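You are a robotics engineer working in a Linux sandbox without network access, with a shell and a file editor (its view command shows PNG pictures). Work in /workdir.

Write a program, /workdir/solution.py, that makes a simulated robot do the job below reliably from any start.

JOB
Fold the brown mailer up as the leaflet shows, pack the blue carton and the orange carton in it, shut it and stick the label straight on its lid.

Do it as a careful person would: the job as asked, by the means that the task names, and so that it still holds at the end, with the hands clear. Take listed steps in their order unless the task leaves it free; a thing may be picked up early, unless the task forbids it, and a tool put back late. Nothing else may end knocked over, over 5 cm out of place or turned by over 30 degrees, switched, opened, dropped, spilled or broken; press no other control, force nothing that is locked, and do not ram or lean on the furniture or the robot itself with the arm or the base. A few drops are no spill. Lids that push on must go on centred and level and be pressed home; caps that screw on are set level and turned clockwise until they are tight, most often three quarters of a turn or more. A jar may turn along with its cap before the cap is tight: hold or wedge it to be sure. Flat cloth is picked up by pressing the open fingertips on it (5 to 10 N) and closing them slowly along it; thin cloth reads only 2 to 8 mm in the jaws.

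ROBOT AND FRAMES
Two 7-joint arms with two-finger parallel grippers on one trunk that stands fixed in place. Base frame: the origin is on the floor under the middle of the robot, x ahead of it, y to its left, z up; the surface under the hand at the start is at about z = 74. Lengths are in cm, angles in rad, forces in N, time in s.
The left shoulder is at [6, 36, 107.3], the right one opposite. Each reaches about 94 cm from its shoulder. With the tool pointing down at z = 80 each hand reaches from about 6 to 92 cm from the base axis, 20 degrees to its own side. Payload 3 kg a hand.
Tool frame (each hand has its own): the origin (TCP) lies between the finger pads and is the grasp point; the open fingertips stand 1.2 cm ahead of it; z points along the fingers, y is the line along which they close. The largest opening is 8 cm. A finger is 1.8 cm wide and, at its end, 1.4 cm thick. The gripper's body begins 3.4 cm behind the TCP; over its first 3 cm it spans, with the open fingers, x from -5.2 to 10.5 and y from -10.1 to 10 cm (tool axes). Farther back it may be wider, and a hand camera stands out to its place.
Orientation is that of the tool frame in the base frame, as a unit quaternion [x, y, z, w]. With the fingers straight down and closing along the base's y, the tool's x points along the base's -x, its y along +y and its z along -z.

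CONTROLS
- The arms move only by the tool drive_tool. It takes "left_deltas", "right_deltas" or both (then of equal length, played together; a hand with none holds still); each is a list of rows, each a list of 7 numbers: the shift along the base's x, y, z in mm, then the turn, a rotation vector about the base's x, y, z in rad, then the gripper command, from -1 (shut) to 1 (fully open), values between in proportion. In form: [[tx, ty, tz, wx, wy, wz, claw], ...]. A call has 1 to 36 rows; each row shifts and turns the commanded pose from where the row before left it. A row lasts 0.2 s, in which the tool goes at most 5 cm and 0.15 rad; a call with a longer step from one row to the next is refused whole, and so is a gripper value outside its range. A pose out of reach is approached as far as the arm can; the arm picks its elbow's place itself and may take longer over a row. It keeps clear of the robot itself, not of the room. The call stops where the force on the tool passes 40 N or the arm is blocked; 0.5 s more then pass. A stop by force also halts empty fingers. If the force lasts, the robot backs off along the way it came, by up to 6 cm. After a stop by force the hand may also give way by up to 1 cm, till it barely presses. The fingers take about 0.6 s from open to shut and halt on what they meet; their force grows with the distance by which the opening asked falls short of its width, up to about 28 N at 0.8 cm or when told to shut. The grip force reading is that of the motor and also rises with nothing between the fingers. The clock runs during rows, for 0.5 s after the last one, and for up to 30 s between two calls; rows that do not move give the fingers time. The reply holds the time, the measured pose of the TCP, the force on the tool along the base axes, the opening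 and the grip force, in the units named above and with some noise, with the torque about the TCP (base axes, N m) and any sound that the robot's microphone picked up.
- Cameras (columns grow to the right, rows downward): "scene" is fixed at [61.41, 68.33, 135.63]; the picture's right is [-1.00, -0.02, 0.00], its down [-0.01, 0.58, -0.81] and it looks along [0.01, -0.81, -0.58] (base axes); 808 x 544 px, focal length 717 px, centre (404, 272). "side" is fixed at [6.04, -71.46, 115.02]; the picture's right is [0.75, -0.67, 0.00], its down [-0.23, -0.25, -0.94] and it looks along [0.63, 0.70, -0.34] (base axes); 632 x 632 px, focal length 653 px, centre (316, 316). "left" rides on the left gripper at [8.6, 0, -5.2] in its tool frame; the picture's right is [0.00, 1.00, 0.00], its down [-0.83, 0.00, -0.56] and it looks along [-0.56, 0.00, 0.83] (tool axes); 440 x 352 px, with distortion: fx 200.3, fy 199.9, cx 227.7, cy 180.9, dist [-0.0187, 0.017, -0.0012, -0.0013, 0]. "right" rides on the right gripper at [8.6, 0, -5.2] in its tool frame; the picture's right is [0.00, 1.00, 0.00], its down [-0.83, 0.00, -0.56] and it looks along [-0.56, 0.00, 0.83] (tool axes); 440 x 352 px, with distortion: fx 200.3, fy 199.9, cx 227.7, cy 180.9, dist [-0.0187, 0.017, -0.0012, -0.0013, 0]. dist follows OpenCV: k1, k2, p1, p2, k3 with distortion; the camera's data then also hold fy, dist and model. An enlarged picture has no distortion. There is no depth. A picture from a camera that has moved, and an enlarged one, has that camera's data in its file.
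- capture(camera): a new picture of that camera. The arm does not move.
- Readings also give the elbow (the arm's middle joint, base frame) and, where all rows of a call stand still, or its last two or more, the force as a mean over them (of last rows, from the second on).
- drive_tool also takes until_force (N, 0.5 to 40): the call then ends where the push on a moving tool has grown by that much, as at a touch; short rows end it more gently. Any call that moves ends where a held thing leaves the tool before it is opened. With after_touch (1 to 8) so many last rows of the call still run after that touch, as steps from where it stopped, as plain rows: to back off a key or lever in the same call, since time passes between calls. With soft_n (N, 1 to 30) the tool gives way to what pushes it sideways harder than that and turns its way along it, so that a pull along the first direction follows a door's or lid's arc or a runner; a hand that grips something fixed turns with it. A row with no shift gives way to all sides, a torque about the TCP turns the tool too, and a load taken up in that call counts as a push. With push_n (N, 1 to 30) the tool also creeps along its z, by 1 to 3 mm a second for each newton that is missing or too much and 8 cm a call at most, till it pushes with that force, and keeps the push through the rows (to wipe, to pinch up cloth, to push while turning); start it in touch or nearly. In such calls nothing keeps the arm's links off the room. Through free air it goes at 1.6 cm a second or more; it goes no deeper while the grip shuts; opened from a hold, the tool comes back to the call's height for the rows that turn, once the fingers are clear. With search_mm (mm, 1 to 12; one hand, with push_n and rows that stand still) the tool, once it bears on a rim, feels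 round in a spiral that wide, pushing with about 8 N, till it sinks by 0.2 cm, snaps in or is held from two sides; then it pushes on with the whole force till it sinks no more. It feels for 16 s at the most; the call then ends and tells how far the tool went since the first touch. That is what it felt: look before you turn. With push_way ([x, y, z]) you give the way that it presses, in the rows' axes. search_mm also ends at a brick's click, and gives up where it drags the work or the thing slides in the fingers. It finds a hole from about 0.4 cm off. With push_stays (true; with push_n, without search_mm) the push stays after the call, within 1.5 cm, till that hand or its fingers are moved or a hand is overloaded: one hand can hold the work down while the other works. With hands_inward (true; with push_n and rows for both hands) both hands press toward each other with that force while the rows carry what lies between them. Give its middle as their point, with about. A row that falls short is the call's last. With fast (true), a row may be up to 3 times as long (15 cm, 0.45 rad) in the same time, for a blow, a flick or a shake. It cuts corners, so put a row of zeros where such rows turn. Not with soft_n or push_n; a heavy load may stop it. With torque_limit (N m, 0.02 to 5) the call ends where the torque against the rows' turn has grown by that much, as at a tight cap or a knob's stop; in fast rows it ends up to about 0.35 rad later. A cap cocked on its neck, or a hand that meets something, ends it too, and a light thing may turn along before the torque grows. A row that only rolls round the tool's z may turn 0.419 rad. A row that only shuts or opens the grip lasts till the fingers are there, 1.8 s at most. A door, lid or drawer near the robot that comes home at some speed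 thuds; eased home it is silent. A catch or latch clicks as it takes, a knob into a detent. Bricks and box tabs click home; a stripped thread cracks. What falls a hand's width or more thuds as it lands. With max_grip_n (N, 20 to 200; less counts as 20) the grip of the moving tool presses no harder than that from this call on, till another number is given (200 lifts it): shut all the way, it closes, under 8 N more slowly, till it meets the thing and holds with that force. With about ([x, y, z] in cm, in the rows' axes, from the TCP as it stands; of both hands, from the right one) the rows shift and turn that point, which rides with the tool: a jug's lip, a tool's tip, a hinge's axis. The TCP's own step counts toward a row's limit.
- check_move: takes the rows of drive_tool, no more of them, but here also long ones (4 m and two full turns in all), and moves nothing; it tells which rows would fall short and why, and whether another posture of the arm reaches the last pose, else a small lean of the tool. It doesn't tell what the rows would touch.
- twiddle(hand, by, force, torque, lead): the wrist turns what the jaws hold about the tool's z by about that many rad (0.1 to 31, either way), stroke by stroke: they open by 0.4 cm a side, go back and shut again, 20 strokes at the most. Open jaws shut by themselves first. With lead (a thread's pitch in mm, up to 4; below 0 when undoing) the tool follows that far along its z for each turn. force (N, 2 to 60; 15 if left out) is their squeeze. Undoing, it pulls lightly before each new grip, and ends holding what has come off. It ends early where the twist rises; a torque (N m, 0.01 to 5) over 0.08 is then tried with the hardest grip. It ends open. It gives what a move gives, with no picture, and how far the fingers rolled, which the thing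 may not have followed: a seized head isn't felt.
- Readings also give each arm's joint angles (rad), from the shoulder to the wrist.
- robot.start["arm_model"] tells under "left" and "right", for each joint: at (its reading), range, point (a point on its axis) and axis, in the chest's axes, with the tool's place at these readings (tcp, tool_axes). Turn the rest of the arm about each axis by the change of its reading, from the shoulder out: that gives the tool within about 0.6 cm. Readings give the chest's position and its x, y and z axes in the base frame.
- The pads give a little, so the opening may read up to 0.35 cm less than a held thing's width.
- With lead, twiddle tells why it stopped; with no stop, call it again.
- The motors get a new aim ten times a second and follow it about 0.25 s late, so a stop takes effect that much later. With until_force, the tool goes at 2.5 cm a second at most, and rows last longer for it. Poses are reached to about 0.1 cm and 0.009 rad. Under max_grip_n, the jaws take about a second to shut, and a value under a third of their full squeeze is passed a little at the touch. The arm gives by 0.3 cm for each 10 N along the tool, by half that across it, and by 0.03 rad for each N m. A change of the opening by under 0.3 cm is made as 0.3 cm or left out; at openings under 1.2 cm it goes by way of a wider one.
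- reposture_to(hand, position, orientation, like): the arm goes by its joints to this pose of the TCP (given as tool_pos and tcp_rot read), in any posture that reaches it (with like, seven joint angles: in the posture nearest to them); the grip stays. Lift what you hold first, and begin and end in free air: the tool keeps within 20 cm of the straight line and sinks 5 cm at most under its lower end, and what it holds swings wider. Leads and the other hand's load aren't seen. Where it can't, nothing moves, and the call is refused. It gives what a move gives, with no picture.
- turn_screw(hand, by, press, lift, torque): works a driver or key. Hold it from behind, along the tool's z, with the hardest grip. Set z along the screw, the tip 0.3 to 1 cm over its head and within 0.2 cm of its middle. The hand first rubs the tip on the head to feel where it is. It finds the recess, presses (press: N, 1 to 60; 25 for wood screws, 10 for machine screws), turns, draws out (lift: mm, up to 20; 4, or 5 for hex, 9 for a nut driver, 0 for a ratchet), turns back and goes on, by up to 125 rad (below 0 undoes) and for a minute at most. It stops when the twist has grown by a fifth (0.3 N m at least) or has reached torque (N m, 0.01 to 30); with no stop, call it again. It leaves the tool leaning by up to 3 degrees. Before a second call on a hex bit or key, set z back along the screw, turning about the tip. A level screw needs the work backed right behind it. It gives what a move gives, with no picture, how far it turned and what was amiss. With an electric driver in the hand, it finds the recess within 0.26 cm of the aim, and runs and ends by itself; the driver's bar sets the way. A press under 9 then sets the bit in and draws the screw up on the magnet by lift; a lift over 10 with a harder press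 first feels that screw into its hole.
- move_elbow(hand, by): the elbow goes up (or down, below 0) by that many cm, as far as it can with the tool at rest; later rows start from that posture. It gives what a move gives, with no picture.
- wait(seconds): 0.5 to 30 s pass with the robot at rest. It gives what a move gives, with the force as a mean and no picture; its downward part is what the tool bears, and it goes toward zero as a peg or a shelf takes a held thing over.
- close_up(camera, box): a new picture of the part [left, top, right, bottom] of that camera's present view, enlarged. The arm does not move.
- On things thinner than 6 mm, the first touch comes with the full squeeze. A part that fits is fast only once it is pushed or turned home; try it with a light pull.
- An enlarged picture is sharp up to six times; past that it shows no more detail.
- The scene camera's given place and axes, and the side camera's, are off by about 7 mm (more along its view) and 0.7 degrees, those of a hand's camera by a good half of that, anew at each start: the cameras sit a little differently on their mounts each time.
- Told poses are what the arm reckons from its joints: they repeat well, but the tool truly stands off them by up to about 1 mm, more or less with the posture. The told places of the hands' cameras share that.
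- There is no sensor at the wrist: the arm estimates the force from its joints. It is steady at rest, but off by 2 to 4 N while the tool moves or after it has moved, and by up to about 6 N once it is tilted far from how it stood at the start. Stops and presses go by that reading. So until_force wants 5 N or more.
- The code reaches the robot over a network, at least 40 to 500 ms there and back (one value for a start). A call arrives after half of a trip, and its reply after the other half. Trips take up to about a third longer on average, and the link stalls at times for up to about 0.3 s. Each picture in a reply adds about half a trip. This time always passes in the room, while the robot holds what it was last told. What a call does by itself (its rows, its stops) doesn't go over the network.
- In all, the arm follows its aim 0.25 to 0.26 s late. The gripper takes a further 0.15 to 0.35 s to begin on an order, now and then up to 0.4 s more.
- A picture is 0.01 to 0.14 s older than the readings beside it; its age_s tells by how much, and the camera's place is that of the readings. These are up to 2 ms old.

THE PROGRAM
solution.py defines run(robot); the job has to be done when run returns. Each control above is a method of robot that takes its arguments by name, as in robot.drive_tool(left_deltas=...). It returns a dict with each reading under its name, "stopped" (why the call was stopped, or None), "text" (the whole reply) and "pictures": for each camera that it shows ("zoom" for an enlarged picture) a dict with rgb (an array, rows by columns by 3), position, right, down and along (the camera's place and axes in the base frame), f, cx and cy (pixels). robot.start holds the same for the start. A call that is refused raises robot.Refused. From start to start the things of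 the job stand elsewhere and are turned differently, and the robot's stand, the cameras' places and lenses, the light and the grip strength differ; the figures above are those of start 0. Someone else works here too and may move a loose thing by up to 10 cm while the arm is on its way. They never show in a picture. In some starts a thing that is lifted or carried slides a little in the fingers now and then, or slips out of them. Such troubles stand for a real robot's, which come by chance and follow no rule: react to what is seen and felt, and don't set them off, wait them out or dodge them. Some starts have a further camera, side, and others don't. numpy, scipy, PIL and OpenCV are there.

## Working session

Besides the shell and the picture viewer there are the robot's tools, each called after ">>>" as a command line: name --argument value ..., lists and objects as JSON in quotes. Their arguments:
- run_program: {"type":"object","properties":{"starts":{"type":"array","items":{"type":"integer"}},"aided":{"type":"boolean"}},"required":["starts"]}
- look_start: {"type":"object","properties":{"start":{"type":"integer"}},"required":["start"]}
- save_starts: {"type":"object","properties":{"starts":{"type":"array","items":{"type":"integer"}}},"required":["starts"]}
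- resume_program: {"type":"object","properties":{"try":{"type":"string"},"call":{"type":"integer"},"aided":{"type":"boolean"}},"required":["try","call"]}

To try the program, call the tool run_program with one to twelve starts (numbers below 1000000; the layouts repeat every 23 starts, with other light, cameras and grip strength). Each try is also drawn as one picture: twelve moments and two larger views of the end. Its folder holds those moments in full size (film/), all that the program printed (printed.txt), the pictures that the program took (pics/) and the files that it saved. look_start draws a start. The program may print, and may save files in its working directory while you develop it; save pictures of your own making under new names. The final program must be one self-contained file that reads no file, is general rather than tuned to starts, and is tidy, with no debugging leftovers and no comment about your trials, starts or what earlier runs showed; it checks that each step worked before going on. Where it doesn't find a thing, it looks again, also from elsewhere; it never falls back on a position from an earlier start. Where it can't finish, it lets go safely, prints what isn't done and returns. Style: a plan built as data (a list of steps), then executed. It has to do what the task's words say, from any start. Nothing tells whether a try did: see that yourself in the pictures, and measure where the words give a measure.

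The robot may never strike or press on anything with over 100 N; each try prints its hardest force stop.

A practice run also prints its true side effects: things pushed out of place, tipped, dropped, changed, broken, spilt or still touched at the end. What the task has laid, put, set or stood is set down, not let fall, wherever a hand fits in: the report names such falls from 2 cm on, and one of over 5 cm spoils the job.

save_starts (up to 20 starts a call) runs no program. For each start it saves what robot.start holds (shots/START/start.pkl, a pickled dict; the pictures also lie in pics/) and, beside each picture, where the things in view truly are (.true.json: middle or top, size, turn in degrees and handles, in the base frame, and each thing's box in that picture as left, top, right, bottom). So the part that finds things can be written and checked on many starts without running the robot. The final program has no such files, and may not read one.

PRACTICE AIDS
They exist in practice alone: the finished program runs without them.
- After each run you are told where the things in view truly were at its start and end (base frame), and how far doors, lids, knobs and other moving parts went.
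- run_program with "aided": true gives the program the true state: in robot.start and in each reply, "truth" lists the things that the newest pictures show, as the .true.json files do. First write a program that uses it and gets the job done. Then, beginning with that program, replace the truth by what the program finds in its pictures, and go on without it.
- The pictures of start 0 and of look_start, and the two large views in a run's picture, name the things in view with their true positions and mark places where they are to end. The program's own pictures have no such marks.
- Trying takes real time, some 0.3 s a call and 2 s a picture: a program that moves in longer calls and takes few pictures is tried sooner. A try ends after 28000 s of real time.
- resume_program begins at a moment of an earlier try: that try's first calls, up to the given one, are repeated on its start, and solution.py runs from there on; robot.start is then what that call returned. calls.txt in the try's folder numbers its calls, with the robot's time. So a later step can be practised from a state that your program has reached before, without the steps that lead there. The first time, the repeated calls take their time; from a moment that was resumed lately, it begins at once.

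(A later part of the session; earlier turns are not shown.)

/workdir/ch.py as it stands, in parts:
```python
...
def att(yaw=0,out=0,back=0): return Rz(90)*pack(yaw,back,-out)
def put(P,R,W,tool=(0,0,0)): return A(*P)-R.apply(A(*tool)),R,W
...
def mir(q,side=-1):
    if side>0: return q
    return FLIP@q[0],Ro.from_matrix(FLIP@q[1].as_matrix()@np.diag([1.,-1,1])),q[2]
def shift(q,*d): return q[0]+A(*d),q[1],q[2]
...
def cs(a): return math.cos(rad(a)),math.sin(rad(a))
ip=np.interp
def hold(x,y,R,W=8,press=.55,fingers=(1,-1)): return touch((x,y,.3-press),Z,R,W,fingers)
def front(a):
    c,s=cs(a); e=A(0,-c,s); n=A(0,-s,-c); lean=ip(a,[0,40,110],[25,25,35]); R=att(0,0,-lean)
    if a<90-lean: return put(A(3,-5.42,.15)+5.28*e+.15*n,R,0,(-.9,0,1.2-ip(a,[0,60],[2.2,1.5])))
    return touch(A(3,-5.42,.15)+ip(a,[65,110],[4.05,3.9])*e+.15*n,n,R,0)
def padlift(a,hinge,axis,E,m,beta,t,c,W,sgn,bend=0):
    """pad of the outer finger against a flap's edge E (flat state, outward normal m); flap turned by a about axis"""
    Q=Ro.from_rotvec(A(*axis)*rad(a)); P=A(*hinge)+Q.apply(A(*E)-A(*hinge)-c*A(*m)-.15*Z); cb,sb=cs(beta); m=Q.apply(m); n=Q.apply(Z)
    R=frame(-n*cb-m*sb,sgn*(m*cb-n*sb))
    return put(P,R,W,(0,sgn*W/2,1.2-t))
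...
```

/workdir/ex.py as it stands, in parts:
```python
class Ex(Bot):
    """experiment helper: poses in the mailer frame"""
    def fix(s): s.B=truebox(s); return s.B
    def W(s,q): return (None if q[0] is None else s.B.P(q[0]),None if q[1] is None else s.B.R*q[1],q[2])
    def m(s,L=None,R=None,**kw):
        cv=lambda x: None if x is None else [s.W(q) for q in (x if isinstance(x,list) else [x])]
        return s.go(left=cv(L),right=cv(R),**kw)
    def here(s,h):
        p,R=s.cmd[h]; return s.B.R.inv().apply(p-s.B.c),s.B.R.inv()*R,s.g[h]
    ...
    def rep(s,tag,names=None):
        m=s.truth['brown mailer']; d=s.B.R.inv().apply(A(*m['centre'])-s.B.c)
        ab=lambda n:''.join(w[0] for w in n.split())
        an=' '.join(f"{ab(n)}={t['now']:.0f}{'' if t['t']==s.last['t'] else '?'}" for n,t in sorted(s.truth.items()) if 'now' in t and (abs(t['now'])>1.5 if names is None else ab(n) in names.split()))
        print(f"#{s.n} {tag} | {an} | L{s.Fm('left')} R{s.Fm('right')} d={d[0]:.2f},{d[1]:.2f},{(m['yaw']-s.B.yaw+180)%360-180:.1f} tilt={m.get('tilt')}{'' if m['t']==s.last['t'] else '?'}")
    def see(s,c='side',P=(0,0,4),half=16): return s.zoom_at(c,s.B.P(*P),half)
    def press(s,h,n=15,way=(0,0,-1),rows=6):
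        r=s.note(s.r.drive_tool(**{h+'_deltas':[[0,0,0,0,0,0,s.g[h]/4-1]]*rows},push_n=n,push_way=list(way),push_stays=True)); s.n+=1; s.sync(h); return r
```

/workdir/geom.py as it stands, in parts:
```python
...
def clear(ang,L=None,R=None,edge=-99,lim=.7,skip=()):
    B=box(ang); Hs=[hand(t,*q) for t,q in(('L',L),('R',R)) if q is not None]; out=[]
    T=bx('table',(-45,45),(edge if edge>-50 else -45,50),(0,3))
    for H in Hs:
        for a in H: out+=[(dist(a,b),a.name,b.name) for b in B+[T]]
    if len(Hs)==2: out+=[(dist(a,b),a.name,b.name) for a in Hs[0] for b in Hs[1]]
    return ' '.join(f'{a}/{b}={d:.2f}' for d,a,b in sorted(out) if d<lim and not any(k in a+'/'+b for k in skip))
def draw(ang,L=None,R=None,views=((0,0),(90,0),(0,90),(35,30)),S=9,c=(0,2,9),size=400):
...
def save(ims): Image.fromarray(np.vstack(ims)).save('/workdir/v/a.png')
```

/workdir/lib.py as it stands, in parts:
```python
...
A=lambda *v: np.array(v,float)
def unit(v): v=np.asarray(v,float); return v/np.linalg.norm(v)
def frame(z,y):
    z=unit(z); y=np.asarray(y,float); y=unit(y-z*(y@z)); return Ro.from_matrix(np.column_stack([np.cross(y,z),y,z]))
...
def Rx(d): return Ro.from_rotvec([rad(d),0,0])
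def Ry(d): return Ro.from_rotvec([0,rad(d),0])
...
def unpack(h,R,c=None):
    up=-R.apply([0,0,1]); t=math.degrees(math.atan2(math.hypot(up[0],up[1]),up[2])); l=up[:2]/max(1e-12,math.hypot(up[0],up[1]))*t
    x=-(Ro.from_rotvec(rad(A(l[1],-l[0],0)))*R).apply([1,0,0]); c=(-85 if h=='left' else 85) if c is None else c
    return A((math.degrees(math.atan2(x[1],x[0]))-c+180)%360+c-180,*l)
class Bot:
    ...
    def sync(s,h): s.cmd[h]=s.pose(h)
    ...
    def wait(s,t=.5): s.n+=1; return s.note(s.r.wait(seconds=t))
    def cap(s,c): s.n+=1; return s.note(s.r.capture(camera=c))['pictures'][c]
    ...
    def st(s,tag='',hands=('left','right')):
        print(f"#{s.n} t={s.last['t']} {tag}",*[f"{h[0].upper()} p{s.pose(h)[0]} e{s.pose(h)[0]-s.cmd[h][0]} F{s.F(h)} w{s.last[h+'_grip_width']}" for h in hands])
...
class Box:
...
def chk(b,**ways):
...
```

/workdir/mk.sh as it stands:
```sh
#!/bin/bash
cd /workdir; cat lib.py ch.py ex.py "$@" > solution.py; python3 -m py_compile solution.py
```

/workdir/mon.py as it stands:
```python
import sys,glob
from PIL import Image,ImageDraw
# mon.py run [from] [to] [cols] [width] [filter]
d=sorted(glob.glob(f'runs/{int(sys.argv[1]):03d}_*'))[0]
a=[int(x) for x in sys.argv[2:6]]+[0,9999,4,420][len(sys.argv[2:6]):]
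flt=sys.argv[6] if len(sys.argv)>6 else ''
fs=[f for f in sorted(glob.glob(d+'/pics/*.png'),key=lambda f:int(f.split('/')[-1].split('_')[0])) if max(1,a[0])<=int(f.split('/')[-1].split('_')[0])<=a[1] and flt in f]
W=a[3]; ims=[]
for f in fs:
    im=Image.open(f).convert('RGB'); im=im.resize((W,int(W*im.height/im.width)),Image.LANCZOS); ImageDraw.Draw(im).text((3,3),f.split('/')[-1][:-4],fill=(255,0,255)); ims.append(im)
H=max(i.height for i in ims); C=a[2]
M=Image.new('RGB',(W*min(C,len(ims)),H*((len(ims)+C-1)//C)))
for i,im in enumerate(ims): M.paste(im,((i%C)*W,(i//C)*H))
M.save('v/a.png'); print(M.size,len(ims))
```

```bash
cd /workdir && sed -i "s/c=(-85 if h=='left' else 85) if c is None else c/c=(-65 if h=='left' else 65) if c is None else c/" lib.py && python3 - <<'EOF'
s=open('/workdir/ch.py').read()
s=s[:s.index('def padlift')]
s+='''def lean_on(P,n,R,W,V,soft=.25):
    V=R.apply(V); d=V@n; w=np.exp(-(d-d.min())/soft); c=w@V/w.sum()
    return A(*P)-c+n*(c@n-d.min()),R,W
def pinch(x,a,W,lift=0):
    """grip on the front wall standing at a degrees"""
    c,s=cs(a); return A(x,-5.42-4*c,.15+4*s+lift),att(90,0,a-90),W
ROD=att(-90,68,0); RODV=np.array([(x,y,z) for x in(.9,-.9) for y in(1.35,-1.35) for z in(1.2,-.4)])
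def rod(a):
    c,s=cs(a); n=A(0,s,-c); p,R,W=lean_on(A(0,5.42,.15)+11.9*A(0,c,s)+.15*n,n,ROD,0,RODV); p[0]=11.6-ip(a,[60,100],[0,.6]); return p,R,W
'''
open('/workdir/ch.py','w').write(s)
EOF
cat > t1.py <<'EOF'
exec(open('lib.py').read()); exec(open('ch.py').read()); from geom import clear,draw,save
L=mir(hold(0,-.8,att(0,0,-8),press=0))
for a in (26,40,60,80,95): print(a,rod(a)[0],clear(dict(fw=86,bw=a,l=0),L,rod(a),-8,skip=('Ltip',)))
ims=[draw(dict(fw=86,bw=26),L,rod(26))]
L=mir(hold(16.5,0,att(90,10,0),press=0))
for a in (60,95,120,140): print(a,rod(a)[0],clear(dict(fw=86,bw=a-4,l=9),L,rod(a),-8,skip=('Ltip',)))
ims+=[draw(dict(fw=86,bw=135,l=12),L,rod(141))]
save(ims)
EOF
python3 t1.py
cat > e17.py <<'EOF'
def run(robot):
    b=Ex(robot); b.cap('side'); b.fix(); b.g['right']=7
    up=lambda h,d:shift(b.here(h),0,0,d)
    g=mir(pinch(3,85,3)); r0=rod(26)
    b.m(L=[up('left',9),shift(g,0,0,6),shift(g,0,0,6),g],R=[up('right',10),(A(22,17,14),att(0),0),shift(r0,6,0,4),shift(r0,5,0,0)],v=20)
    b.m(L=(None,None,0),hold=1); b.st('grip',['left'])
    b.m(L=[mir(pinch(3,a,0,.1)) for a in(75,65,55,48)],v=8,hold=2); b.rep('tilt'); b.see(P=(3,8,4),half=22)
    b.m(R=r0,v=8)
    b.m(L=[mir(pinch(3,a,0,.1)) for a in(55,65,72)],v=8,hold=1); b.m(L=(None,None,3),hold=2); b.rep('let go')
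    H=mir(hold(0,-.8,att(0,0,-8),press=0))
    b.m(L=[shift(up('left',6),0,-1.5,0),shift(H,0,0,9),shift(H,0,0,2.5)],v=15); b.rep('above'); b.see(P=(3,8,4),half=22)
    b.m(L=shift(H,0,0,.05),v=3); b.press('left',18); b.rep('held')
    b.m(R=[rod(a) for a in np.linspace(26,92,9)],v=10,hold=10); b.rep('up'); b.see(P=(3,8,8),half=22)
    b.m(R=[rod(a) for a in np.linspace(92,42,6)],v=10); b.rep('rest')
    H=mir(hold(16.5,0,att(90,10,0),press=0))
    b.m(L=[up('left',8),shift(H,0,0,8),shift(H,0,0,.1)],v=15); b.press('left',18); b.rep('held')
    b.m(R=[rod(a) for a in np.linspace(42,141,12)],v=10); b.wait(8); b.rep('over'); b.see(P=(3,0,8),half=22)
    b.m(R=[rod(a) for a in np.linspace(141,68,8)],v=12); b.m(R=shift(b.here('right'),8,0,3),hold=2); b.rep('rest'); b.see(P=(3,3,8),half=22)
EOF
./mk.sh e17.py
```

```text
26 [11.6  17.54  4.25] Rshin-/rlw=-0.11 Rtip-/rlw=-0.07 Rtip+/rlw=0.39 Rshin+/rlw=0.61
40 [11.6  16.03  6.74] Rshin-/rlw=-0.12 Rtip-/rlw=-0.06 Rtip+/rlw=0.57
60 [11.6  12.93  9.54] Rshin-/rlw=-0.13 Rtip-/rlw=-0.04
80 [11.3   9.09 11.48] Rshin-/rlw=-0.29 Rtip-/rlw=-0.01
95 [11.07  5.96 12.44] Rshin-/rlw=-0.25 Rtip-/rlw=-0.00 Lblk/l=0.62
60 [11.6  12.93  9.54] Rshin-/rlw=-0.00 Rtip-/rlw=0.19
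95 [11.07  5.96 12.44] Rshin-/rlw=0.04 Rtip-/rlw=0.14
120 [11.    1.03 11.67] Lblk/llw=0.10 Rtip-/rlw=0.20 Rshin-/rlw=0.36
140 [11.   -2.21  9.16] Rtip-/rlw=0.21 Rshin-/rlw=0.52 Lblk/llw=0.56
```

View /workdir/v/a.png

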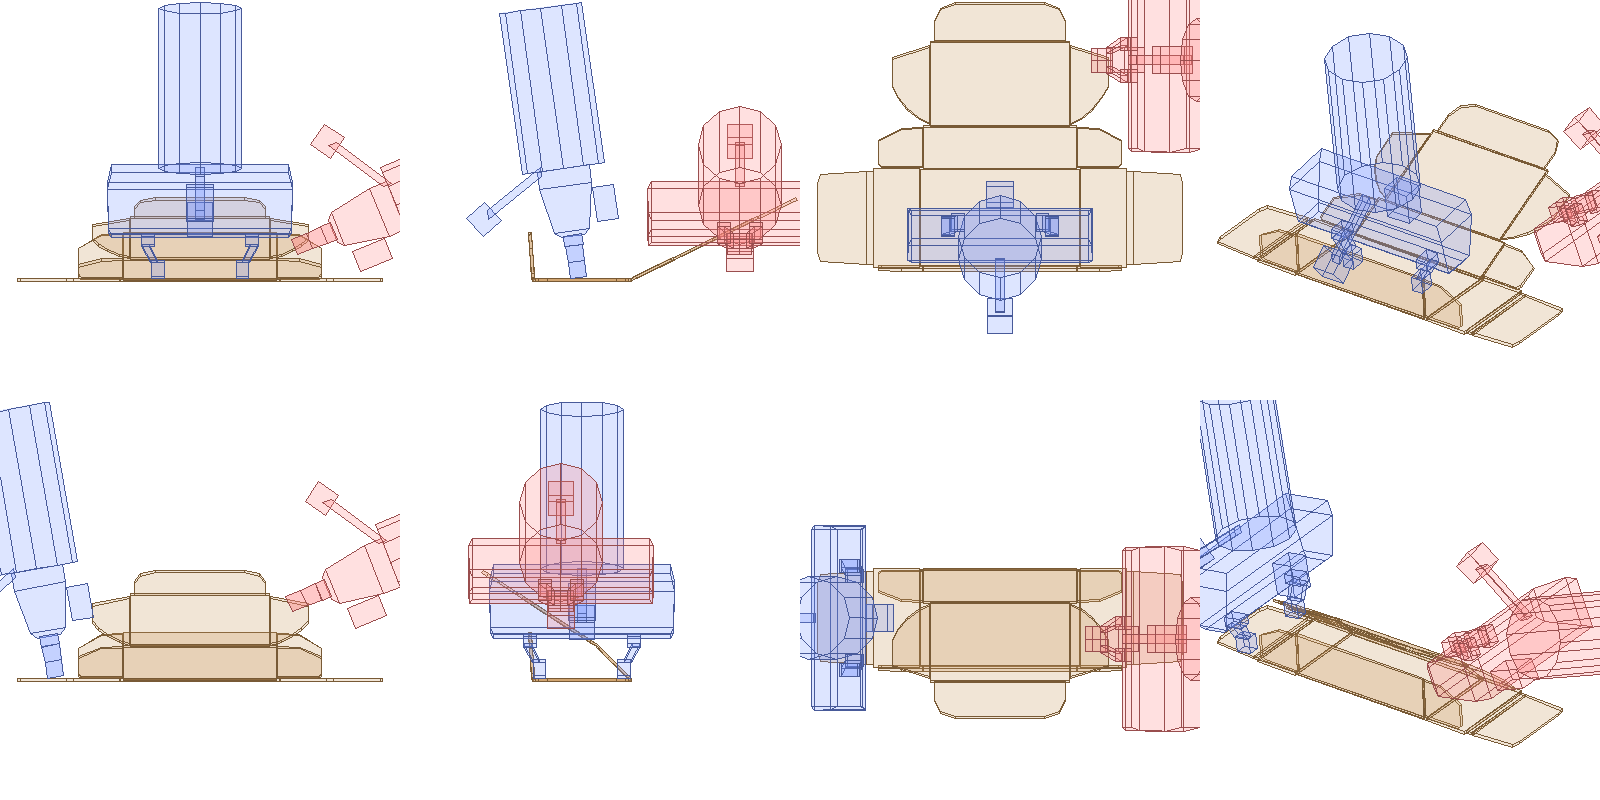

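```bash
cd /workdir && sed -i 's/att(90,10,0)/att(90,20,0)/' e17.py && ./mk.sh e17.py
```

```text
(no output)
```

>>> resume_program --try "034_start2" --call 26 --aided true

```text
start 2: the program ran to its end; ended at 126 s after 24 calls; force stops 1, the hardest at 40 N; side effects: pk mailer left inner is still touched; picture: runs/036_start2/film.png
truly, at the start (base frame, cm): brown mailer middle [58.9, -1.4, 74.1], turned -84.0 degrees; blue carton middle [77.7, -18.1, 75.1], turned 65.0 degrees; brown mailer inside top [59.3, -1.3, 74.3], turned -84.0 degrees; orange carton middle [58.6, -36.2, 75.1], turned 85.0 degrees; label middle [63.8, 31.1, 81.5], turned -115.0 degrees; brown mailer right front ear middle [52.2, -13.0, 74.1], turned to -0.0 degrees (shut 90.0, open 0.0); brown mailer right inner wall middle [60.7, -18.7, 74.1], turned to 0.0 degrees (shut 90.0, open 0.0); brown mailer right wall top middle [60.4, -15.8, 74.1], turned to 0.0 degrees (shut 90.0, open 0.0); brown mailer right outer wall middle [60.1, -12.8, 74.1], turned to -0.0 degrees (shut 90.0, open 0.0); label feeder middle [67.9, 29.1, 77.7], turned -115.0 degrees; brown mailer front wall middle [50.9, -2.2, 74.1], turned to 0.0 degrees (shut 90.0, open 0.0); brown mailer right back ear middle [67.9, -11.3, 74.1], turned to 0.0 degrees (shut 90.0, open 0.0); brown mailer left inner wall middle [57.0, 15.9, 74.1], turned to 0.0 degrees (shut 90.0, open 0.0); brown mailer back wall middle [66.9, -0.5, 74.1], turned to -0.0 degrees (shut 90.0, open 0.0); brown mailer left wall top middle [57.3, 13.0, 74.1], turned to 0.0 degrees (shut 90.0, open 0.0); brown mailer left back ear middle [65.6, 10.3, 74.1], turned to 0.0 degrees (shut 90.0, open 0.0)
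truly, at the end (base frame, cm): brown mailer middle [50.5, -2.4, 74.2], turned -83.0 degrees; blue carton middle [77.7, -18.1, 75.1], turned 65.0 degrees; brown mailer inside top [50.9, -2.3, 74.3], turned -83.0 degrees; orange carton middle [58.6, -36.2, 75.1], turned 85.0 degrees; label middle [63.8, 31.1, 81.5], turned -115.0 degrees; brown mailer left inner wall middle [48.3, 14.9, 74.1], turned to 0.8 degrees (shut 90.0, open 0.0); brown mailer left wall top middle [48.6, 12.0, 74.1], turned to -0.7 degrees (shut 90.0, open 0.0); brown mailer left outer wall middle [49.0, 9.0, 74.2], turned to 0.0 degrees (shut 90.0, open 0.0); brown mailer left front ear middle [42.7, 7.5, 76.5], turned to -6.9 degrees (shut 90.0, open 0.0); brown mailer left back ear middle [56.9, 9.4, 74.2], turned to 0.3 degrees (shut 90.0, open 0.0); brown mailer right back ear middle [59.7, -12.2, 74.2], turned to 0.2 degrees (shut 90.0, open 0.0); brown mailer left lid wing middle [65.2, 9.2, 74.2], turned to 0.1 degrees (shut 90.0, open 0.0); brown mailer right lid wing middle [67.6, -9.9, 74.2], turned to 0.1 degrees (shut 90.0, open 0.0); brown mailer front wall middle [44.3, -3.2, 76.6], turned to 71.9 degrees (shut 90.0, open 0.0); brown mailer right inner wall middle [52.7, -19.7, 74.2], turned to 0.0 degrees (shut 90.0, open 0.0); brown mailer back wall middle [58.5, -1.4, 74.2], turned to -0.0 degrees (shut 90.0, open 0.0)
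truly, parts that move: brown mailer right front ear turns from 90 (shut) to 0 (open) degrees: -0 at the start, -6.9 to -0 on the way, -5.9 at the end; brown mailer right inner wall turns from 90 (shut) to 0 (open) degrees: 0 at the start, 0 to 0 on the way, 0 at the end; brown mailer right wall top turns from 90 (shut) to 0 (open) degrees: 0 at the start, 0 to 0 on the way, -0 at the end; brown mailer right outer wall turns from 90 (shut) to 0 (open) degrees: -0 at the start, -0 to 0.5 on the way, 0.4 at the end; brown mailer front wall turns from 90 (shut) to 0 (open) degrees: 0 at the start, 0 to 84.9 on the way, 71.9 at the end; brown mailer right back ear turns from 90 (shut) to 0 (open) degrees: 0 at the start, 0 to 0.2 on the way, 0.2 at the end; brown mailer left inner wall turns from 90 (shut) to 0 (open) degrees: 0 at the start, 0 to 1.1 on the way, 0.8 at the end; brown mailer back wall turns from 90 (shut) to 0 (open) degrees: -0 at the start, -0.1 to 0.1 on the way, -0 at the end
#3 t=75.7 grip L p[44.63 -0.07 77.36] e[-0.08  0.06 -0.77] F[ 0.67 -0.49  0.94] w0.27
#4 tilt | fw=54 lfe=-7 rfe=-6 | L[-0.4  1.2  3.9] R[-2.6  0.   1.1] d=0.03,-0.61,0.0 tilt=6
#9 let go | fw=72 lfe=-7 rfe=-6? | L[-0.3  0.8  1.3] R[-1.3  0.1  1.3] d=-0.04,-0.30,0.0 tilt=0
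#10 above | fw=72 lfe=-7 rfe=-6? | L[0.6 0.4 0.9] R[-0.9  0.1  0.8] d=-0.04,-0.30,0.0 tilt=0
#13 held | fw=72 lfe=-7 rfe=-6 | L[-4.9 -3.3 17.8] R[-0.9  0.1  0.9] d=-0.04,-0.30,0.0 tilt=0
#14 up | fw=72 lfe=-7 rfe=-6 | L[-4.6 -3.1 17.8] R[-2.6  1.4  0.1] d=-0.04,-0.30,0.0 tilt=0
#16 rest | fw=72 lfe=-7 rfe=-6 | L[-4.7 -3.3 18.5] R[-1.5 -0.5  0.9] d=-0.04,-0.30,0.0 tilt=0
  STOP 106.2 stopped in row 18 (left hand): the force on the tool passed its limit at 40 N (the readings are from after the stop); the commanded pose is now the measured one []
#18 held | fw=72? lfe=-7 rfe=-6? | L[-1.  -3.3 16.9] R[-1.8  0.8  0.6] d=-0.04,-0.30,0.0 tilt=0
#20 over | fw=72 lfe=-7 rfe=-6 | L[-0.9 -3.3 17.9] R[-1.4  0.7  1.8] d=-0.04,-0.30,0.0 tilt=0
#23 rest | fw=72 lfe=-7 rfe=-6? | L[-1.3 -3.2 17.9] R[-2.4  0.6  1.4] d=-0.04,-0.30,0.0 tilt=0
```

```bash
cd /workdir && python3 mon.py 36 0 999 3 480 zoom
```

```text
(1440, 960) 5
```

View /workdir/v/a.png

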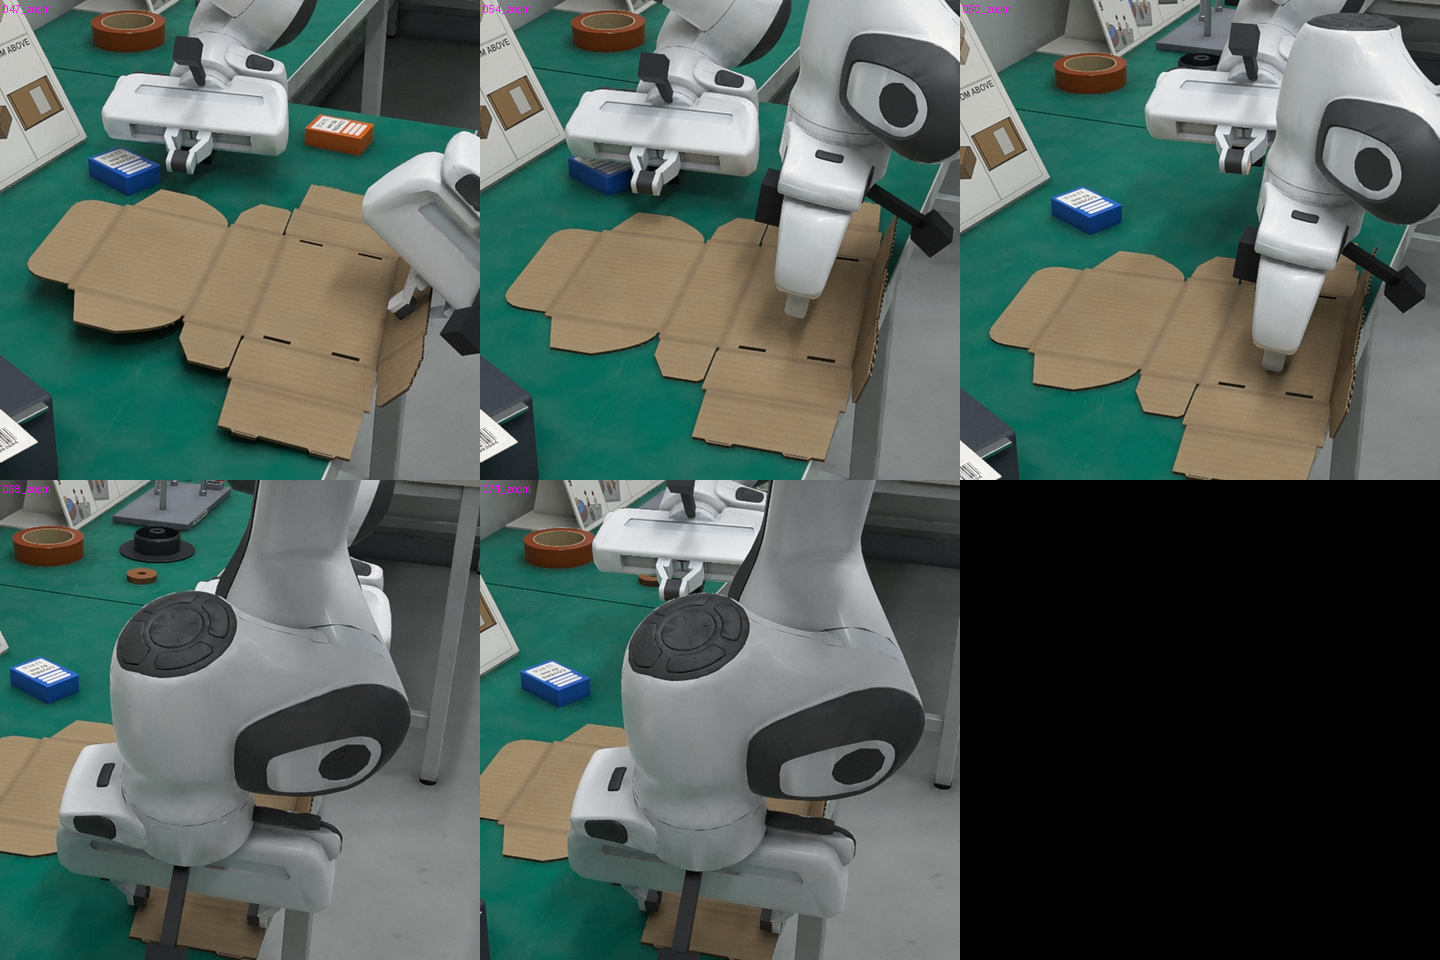

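```bash
cd /workdir
cat > e18.py <<'EOF'
def run(robot):
    b=Ex(robot); b.cap('side'); b.fix(); b.g['right']=7
    b.press('left',18)
    WM=unit([1.5,4.25,0])
    def f(a,i,lean=.5):
        Q=Rx(a); P=A(0,5.42,.15)+Q.apply(A(9.4,20.02-5.42,-.1)-i*WM); Q=Rx(a*lean)
        return put(P,Q*frame(-Z,-WM),7,(0,-3.5,1.2))
    for i0,g in ((.25,.010),(.35,.012),(.5,.012)):
        b.m(R=[shift(f(0,-1.2),0,0,4),f(0,-1)],v=8); b.m(R=f(0,i0),v=2,hold=1); b.rep(('touch',i0),'bw l rlw')
        a0=0
        for a in (6,14,22,30):
            r=b.m(R=[f(x,i0+g*x) for x in np.linspace(a0,a,4)[1:]],v=6); a0=a; b.rep(a,'bw l rlw')
            if r['stopped'] or b.a('bw')+b.a('l')<a/2: break
        b.m(R=f(a0,-1.5),v=6,hold=2); b.rep('free','bw l rlw')
        if b.a('bw')+b.a('l')>5: break
    b.see(P=(7,12,4))
EOF
./mk.sh e18.py
```

```text
(no output)
```

>>> resume_program --try "034_start2" --call 26 --aided true

```text
start 2: the program ran to its end; ended at 92 s after 16 calls; force stops 0; side effects: pk mailer is still touched; picture: runs/037_start2/film.png
truly, at the start (base frame, cm): brown mailer middle [58.9, -1.4, 74.1], turned -84.0 degrees; blue carton middle [77.7, -18.1, 75.1], turned 65.0 degrees; brown mailer inside top [59.3, -1.3, 74.3], turned -84.0 degrees; orange carton middle [58.6, -36.2, 75.1], turned 85.0 degrees; label middle [63.8, 31.1, 81.5], turned -115.0 degrees; brown mailer right front ear middle [52.2, -13.0, 74.1], turned to -0.0 degrees (shut 90.0, open 0.0); brown mailer right inner wall middle [60.7, -18.7, 74.1], turned to 0.0 degrees (shut 90.0, open 0.0); brown mailer right wall top middle [60.4, -15.8, 74.1], turned to 0.0 degrees (shut 90.0, open 0.0); brown mailer right outer wall middle [60.1, -12.8, 74.1], turned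 to -0.0 degrees (shut 90.0, open 0.0); label feeder middle [67.9, 29.1, 77.7], turned -115.0 degrees; brown mailer front wall middle [50.9, -2.2, 74.1], turned to 0.0 degrees (shut 90.0, open 0.0); brown mailer right back ear middle [67.9, -11.3, 74.1], turned to 0.0 degrees (shut 90.0, open 0.0); brown mailer left inner wall middle [57.0, 15.9, 74.1], turned to 0.0 degrees (shut 90.0, open 0.0); brown mailer back wall middle [66.9, -0.5, 74.1], turned to -0.0 degrees (shut 90.0, open 0.0); brown mailer left wall top middle [57.3, 13.0, 74.1], turned to 0.0 degrees (shut 90.0, open 0.0); brown mailer left back ear middle [65.6, 10.3, 74.1], turned to 0.0 degrees (shut 90.0, open 0.0)
truly, at the end (base frame, cm): brown mailer middle [50.8, -2.5, 74.1], turned -83.0 degrees; blue carton middle [77.7, -18.1, 75.1], turned 65.0 degrees; brown mailer inside top [51.2, -2.4, 74.3], turned -83.0 degrees; orange carton middle [58.6, -36.2, 75.1], turned 85.0 degrees; label middle [63.8, 31.1, 81.5], turned -115.0 degrees; brown mailer right lid wing middle [68.0, -10.0, 74.2], turned to 0.0 degrees (shut 90.0, open 0.0); brown mailer front wall middle [45.2, -3.2, 76.8], turned to 84.8 degrees (shut 90.0, open 0.0); brown mailer back wall middle [58.8, -1.4, 74.1], turned to -0.0 degrees (shut 90.0, open 0.0); brown mailer lid middle [66.6, -0.4, 74.2], turned to 0.0 degrees (shut 90.0, open 0.0); brown mailer left outer wall middle [49.4, 9.0, 74.2], turned to 0.2 degrees (shut 90.0, open 0.0); brown mailer right back ear middle [60.1, -12.2, 74.2], turned to 0.3 degrees (shut 90.0, open 0.0); brown mailer left front ear middle [43.6, 7.5, 76.6], turned to -6.9 degrees (shut 90.0, open 0.0); brown mailer tuck flap middle [74.1, 0.5, 74.2], turned to 0.0 degrees (shut 90.0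, open 0.0); brown mailer left back ear middle [57.3, 9.3, 74.2], turned to 0.3 degrees (shut 90.0, open 0.0); brown mailer left wall top middle [49.0, 11.9, 74.2], turned to -0.0 degrees (shut 90.0, open 0.0); brown mailer right outer wall middle [52.3, -13.9, 74.2], turned to 0.1 degrees (shut 90.0, open 0.0)
truly, parts that move: brown mailer right front ear turns from 90 (shut) to 0 (open) degrees: -0 at the start, -6.9 to -0 on the way, -6.9 at the end; brown mailer right inner wall turns from 90 (shut) to 0 (open) degrees: 0 at the start, 0 to 0 on the way, 0 at the end; brown mailer right wall top turns from 90 (shut) to 0 (open) degrees: 0 at the start, 0 to 0 on the way, 0 at the end; brown mailer right outer wall turns from 90 (shut) to 0 (open) degrees: -0 at the start, -0 to 0.1 on the way, 0.1 at the end; brown mailer front wall turns from 90 (shut) to 0 (open) degrees: 0 at the start, 0 to 84.9 on the way, 84.8 at the end; brown mailer right back ear turns from 90 (shut) to 0 (open) degrees: 0 at the start, 0 to 0.3 on the way, 0.3 at the end; brown mailer left inner wall turns from 90 (shut) to 0 (open) degrees: 0 at the start, 0 to 0 on the way, 0 at the end; brown mailer back wall turns from 90 (shut) to 0 (open) degrees: -0 at the start, -0 to 0.1 on the way, -0 at the end
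#4 ('touch', 0.25) | bw=-0 l=0 rlw=0 | L[-4.9 -3.5 18.5] R[3.  4.1 7.2] d=0.00,0.00,0.0 tilt=0
#5 6 | bw=-0 l=-0 rlw=0 | L[-5.3 -3.8 19. ] R[-0.1  0.7 -1.1] d=0.00,0.00,0.0 tilt=0
#6 free | bw=0 l=-0 rlw=0 | L[-4.7 -3.6 18.5] R[-0.3 -0.9 -0.3] d=0.00,0.00,0.0 tilt=0
#8 ('touch', 0.35) | bw=-0 l=0 rlw=0 | L[-4.5 -3.3 18.4] R[2.9 4.2 4.7] d=0.00,0.00,0.0 tilt=0
#9 6 | bw=-0 l=0 rlw=0 | L[-4.5 -3.6 18.4] R[ 1.2 -0.4  0.1] d=0.00,0.00,0.0 tilt=0
#10 free | bw=-0 l=0 rlw=0 | L[-4.4 -3.3 18.4] R[ 0.5 -2.6  0.6] d=0.00,0.00,0.0 tilt=0
#12 ('touch', 0.5) | bw=-0 l=0 rlw=0 | L[-4.4 -3.1 18.2] R[3.  1.6 6.1] d=0.10,-0.01,0.0 tilt=0
#13 6 | bw=-0 l=0 rlw=0 | L[-4.5 -2.9 18.3] R[ 0.1 -0.3 -1.6] d=0.10,-0.01,0.0 tilt=0
#14 free | bw=-0 l=0 rlw=0 | L[-4.3 -3.1 18.3] R[-0.5 -2.2  0.3] d=0.10,-0.01,0.0 tilt=0
```

```bash
cd /workdir
cat >> ex.py <<'EOF'
    def off(s,h,*d):
        s.m(**{h[0].upper():shift(s.here(h),*(d or (0,0,2.5)))},v=10,hold=1); s.sync(h)
    def land(s,h,H,n=18):
        s.m(**{h[0].upper():shift(H,0,0,.5)},v=10); return s.press(h,n,rows=10)
    def up(s,h,z): p,R,W=s.here(h); return A(p[0],p[1],z),R,W
EOF
cat >> ch.py <<'EOF'
def turned(q,Q,about): return A(*about)+Q.apply(q[0]-A(*about)),Q*q[1],q[2]
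EOF
cat > s1.py <<'EOF'
def s_front(b):
    b.fix(); H=mir(hold(1.5,2.2,att(180),press=0)); q=front(-12)
    b.m(L=[(shift(H,-6,0,14)[0],None,8),shift(H,-6,0,14),shift(H,0,0,3)],R=[shift(q,0,-6,14),shift(q,0,-6,14),shift(q,0,-4,0)],v=25,w=.74)
    b.land('left',H,20)
    b.m(R=[q]+[front(x) for x in np.linspace(0,140,15)],v=8); b.rep('front')
    b.press('right',16,rows=36); b.rep('pressed')
    b.off('right',0,-1,3); b.m(R=shift(front(80),0,-3,6),v=12); b.off('left'); b.rep('free')
def s_back(b):
    b.fix(); g=mir(pinch(3,85,3)); r0=rod(26)
    b.m(L=[b.up('left',11),shift(g,0,0,7),shift(g,0,0,7),g],R=[(A(18,-12,14),None,0),(A(24,17,14),att(0),0),shift(r0,7,0,4),shift(r0,6,0,0)],v=20)
    b.m(L=(None,None,0),hold=1); g=g[:2]+(0,)
    b.m(L=[turned(g,Ry(-a),(-20,0,0)) for a in(6,12,17)],v=8,hold=2); b.rep('roll'); b.see(P=(3,8,4),half=22)
    b.m(R=r0,v=8)
    b.m(L=turned(g,Rx(13),(0,-5.42,-.2)),v=5,hold=1); b.m(L=(None,None,3),hold=2); b.rep('let go')
    H=hold(0,-.8,att(0,0,-8),press=0)
    b.m(L=[shift(b.up('left',10),0,-1.5,0),shift(H,0,0,9),shift(H,0,0,2.5)],v=15); b.rep('above'); b.see(P=(3,8,4),half=22)
    b.m(L=shift(H,0,0,.5),v=3); b.land('left',H); b.rep('held')
    b.m(R=[rod(a) for a in np.linspace(26,92,9)],v=10,hold=10); b.rep('up'); b.see(P=(3,8,8),half=22)
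    b.m(R=[rod(a) for a in np.linspace(92,42,6)],v=10); b.rep('rest')
    H=mir(hold(16.5,0,att(90,20,0),press=0))
    b.off('left'); b.m(L=[b.up('left',10),shift(H,0,0,8),shift(H,0,0,2)],v=15); b.land('left',H); b.rep('held')
    b.m(R=[rod(a) for a in np.linspace(42,141,12)],v=10); b.wait(8); b.rep('over'); b.see(P=(3,0,8),half=22)
    b.m(R=[rod(a) for a in np.linspace(141,68,8)],v=12); b.m(R=shift(b.here('right'),8,0,3),hold=2); b.rep('rest')
EOF
cat > e19.py <<'EOF'
def run(robot):
    b=Ex(robot); b.cap('side'); s_front(b); s_back(b); b.cap('scene'); b.rep('end')
EOF
./mk.sh s1.py e19.py
```

```text
(no output)
```

>>> resume_program --try "015_start2" --call 4 --aided true

```text
start 2: the program ran to its end; ended at 27 s after 6 calls; force stops 1, the hardest at 40 N; side effects: pk mailer is still touched; pk mailer front is still touched; picture: runs/038_start2/film.png
truly, at the start (base frame, cm): brown mailer middle [58.9, -1.4, 74.1], turned -84.0 degrees; blue carton middle [77.7, -18.1, 75.1], turned 65.0 degrees; brown mailer inside top [59.3, -1.3, 74.3], turned -84.0 degrees; orange carton middle [58.6, -36.2, 75.1], turned 85.0 degrees; label middle [63.8, 31.1, 81.5], turned -115.0 degrees; brown mailer right front ear middle [52.2, -13.0, 74.1], turned to -0.0 degrees (shut 90.0, open 0.0); brown mailer right inner wall middle [60.7, -18.7, 74.1], turned to 0.0 degrees (shut 90.0, open 0.0); brown mailer right wall top middle [60.4, -15.8, 74.1], turned to 0.0 degrees (shut 90.0, open 0.0); brown mailer right outer wall middle [60.1, -12.8, 74.1], turned to -0.0 degrees (shut 90.0, open 0.0); label feeder middle [67.9, 29.1, 77.7], turned -115.0 degrees; brown mailer front wall middle [50.9, -2.2, 74.1], turned to 0.0 degrees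 (shut 90.0, open 0.0); brown mailer right back ear middle [67.9, -11.3, 74.1], turned to 0.0 degrees (shut 90.0, open 0.0); brown mailer left inner wall middle [57.0, 15.9, 74.1], turned to 0.0 degrees (shut 90.0, open 0.0); brown mailer back wall middle [66.9, -0.5, 74.1], turned to -0.0 degrees (shut 90.0, open 0.0); brown mailer left wall top middle [57.3, 13.0, 74.1], turned to 0.0 degrees (shut 90.0, open 0.0); brown mailer left back ear middle [65.6, 10.3, 74.1], turned to 0.0 degrees (shut 90.0, open 0.0)
truly, at the end (base frame, cm): brown mailer middle [49.9, -2.3, 74.8], turned -83.0 degrees; blue carton middle [77.7, -18.1, 75.1], turned 65.0 degrees; brown mailer inside top [50.3, -2.2, 74.9], turned -83.0 degrees; orange carton middle [58.6, -36.2, 75.1], turned 85.0 degrees; label middle [63.8, 31.1, 81.5], turned -115.0 degrees; brown mailer front wall middle [42.2, -3.1, 76.6], turned to 20.6 degrees (shut 90.0, open 0.0); brown mailer back wall middle [57.8, -1.3, 74.2], turned to 6.7 degrees (shut 90.0, open 0.0); brown mailer right front ear middle [43.6, -13.9, 76.6], turned to 0.1 degrees (shut 90.0, open 0.0); brown mailer left outer wall middle [48.5, 9.2, 74.8], turned to 0.7 degrees (shut 90.0, open 0.0); brown mailer left back ear middle [56.4, 9.4, 74.2], turned to 0.1 degrees (shut 90.0, open 0.0); brown mailer right outer wall middle [51.2, -13.7, 74.8], turned to 0.5 degrees (shut 90.0, open 0.0); brown mailer left wall top middle [48.2, 12.1, 74.8], turned to -0.0 degrees (shut 90.0, open 0.0); brown mailer left front ear middle [41.1, 7.6, 76.6], turned to 0.1 degrees (shut 90.0, open 0.0); brown mailer right back ear middle [58.9, -12.1, 74.2], turned to 0.1 degrees (shut 90.0, open 0.0); brown mailer lid middle [65.7, -0.4, 74.2],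 turned to 0.1 degrees (shut 90.0, open 0.0); brown mailer right wall top middle [51.5, -16.7, 74.8], turned to -0.0 degrees (shut 90.0, open 0.0)
truly, parts that move: brown mailer right front ear turns from 90 (shut) to 0 (open) degrees: -0 at the start, -0 to 0.1 on the way, 0.1 at the end; brown mailer right inner wall turns from 90 (shut) to 0 (open) degrees: 0 at the start, 0 to 0 on the way, 0 at the end; brown mailer right wall top turns from 90 (shut) to 0 (open) degrees: 0 at the start, 0 to 0 on the way, -0 at the end; brown mailer right outer wall turns from 90 (shut) to 0 (open) degrees: -0 at the start, -0 to 0.5 on the way, 0.5 at the end; brown mailer front wall turns from 90 (shut) to 0 (open) degrees: 0 at the start, 0 to 20.6 on the way, 20.6 at the end; brown mailer right back ear turns from 90 (shut) to 0 (open) degrees: 0 at the start, 0 to 0.1 on the way, 0.1 at the end; brown mailer left inner wall turns from 90 (shut) to 0 (open) degrees: 0 at the start, 0 to 0 on the way, 0 at the end; brown mailer back wall turns from 90 (shut) to 0 (open) degrees: -0 at the start, -0 to 6.9 on the way, 6.7 at the end
  STOP 26.8 None ['right hand out of reach, approached as far as the arm can: row 9 (row 9: the arm would meet the other arm; short by 0.4 cm and 0.017 rad)']
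```

```bash
cd /workdir && python3 mon.py 38 0 999 3 440 zoom
```

```text
Traceback (most recent call last):
  File "/workdir/mon.py", line 11, in <module>
    H=max(i.height for i in ims); C=a[2]
ValueError: max() iterable argument is empty
```

View /workdir/v/a.png

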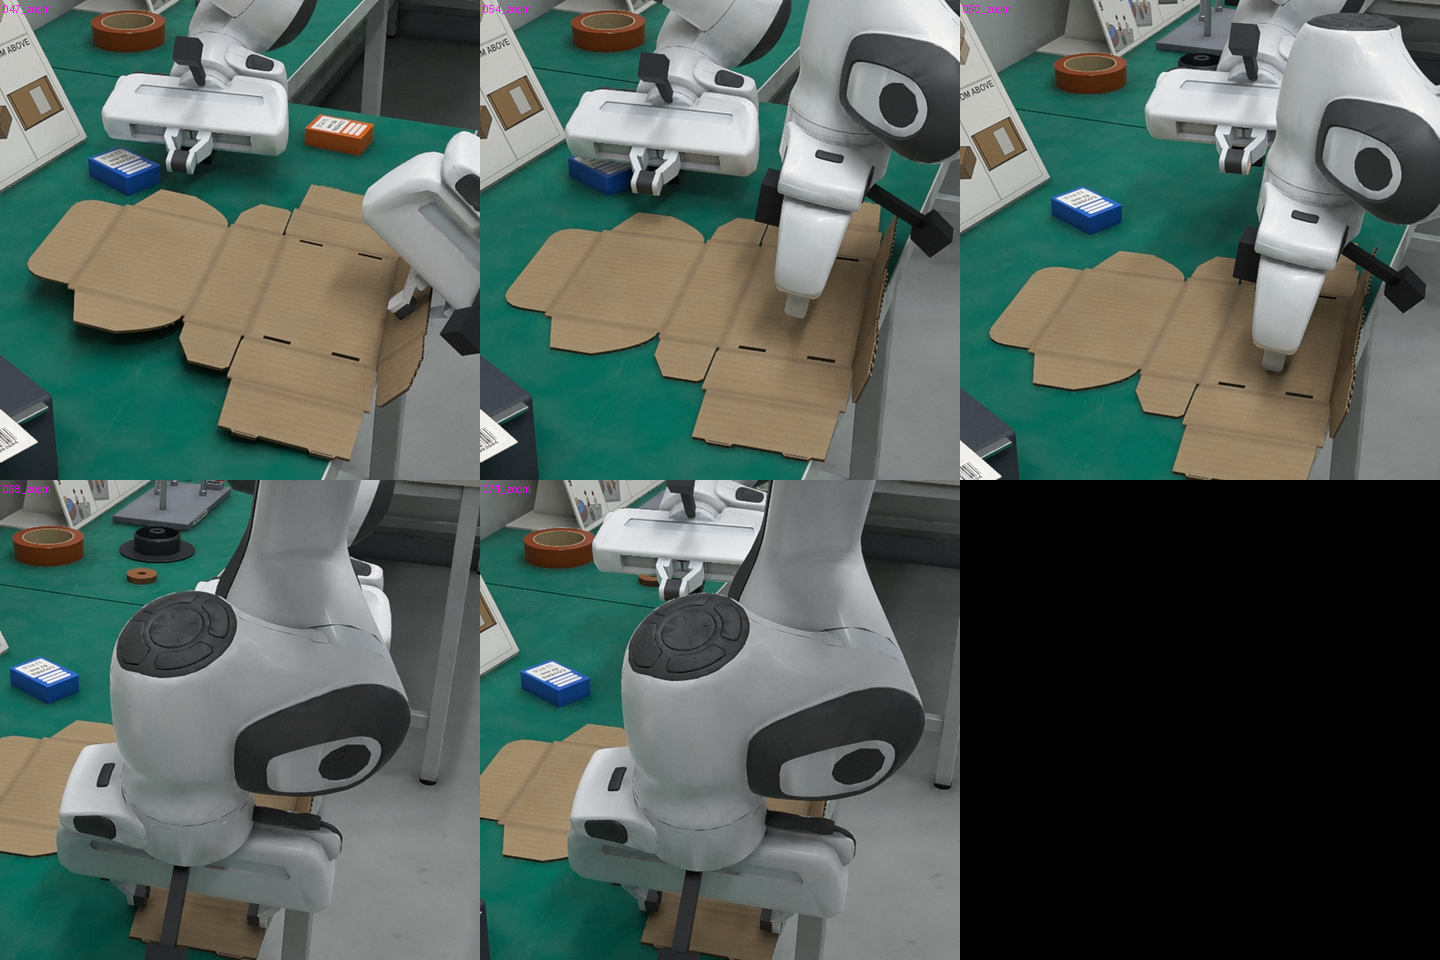

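```bash
cd /workdir && cat runs/038_start2/calls.txt; python3 -c "
from PIL import Image
im=Image.open('runs/038_start2/film.png'); print(im.size); im.crop((0,400,1280,1000)).save('v/a.png')"
```

```text
1 3.2 s drive_tool
2 5.4 s drive_tool
3 8.4 s drive_tool
4 9.6 s drive_tool
5 10.0 s capture
6 18.2 s drive_tool
7 21.6 s drive_tool
8 22.8 s drive_tool
9 24.2 s drive_tool
10 26.8 s drive_tool
(1280, 1000)
```

View /workdir/v/a.png

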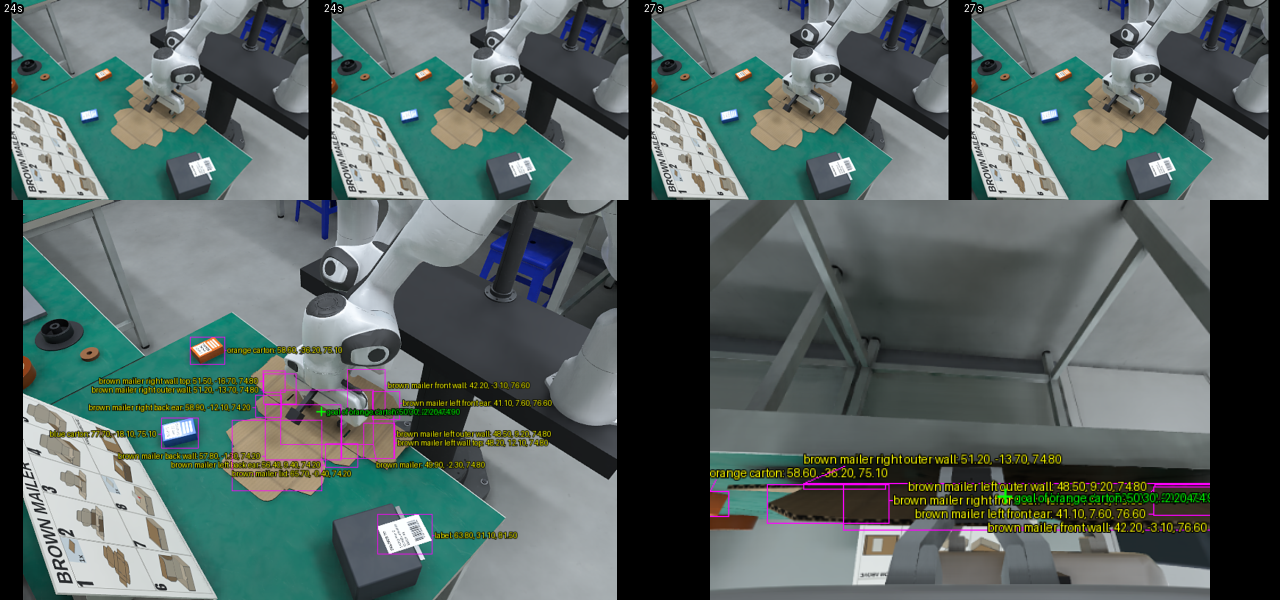

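```bash
cd /workdir && cat > e14.py <<'EOF'
def run(robot):
    b=Ex(robot); print(b.last['left_joint angles'],b.last['right_joint angles']); b.B=Box((49.4,-2.3),-84)
    for d in ((0,0,3),(0,3,0),(0,-3,0),(3,0,0),(-3,0,0),(0,0,-3)):
        print(d,chk(b,right=[b.W(shift(b.here('right'),*(A(*d)*k/3))) for k in (1,2,3)])[:150].replace('\n',' '))
EOF
./mk.sh e14.py
```

```text
(no output)
```

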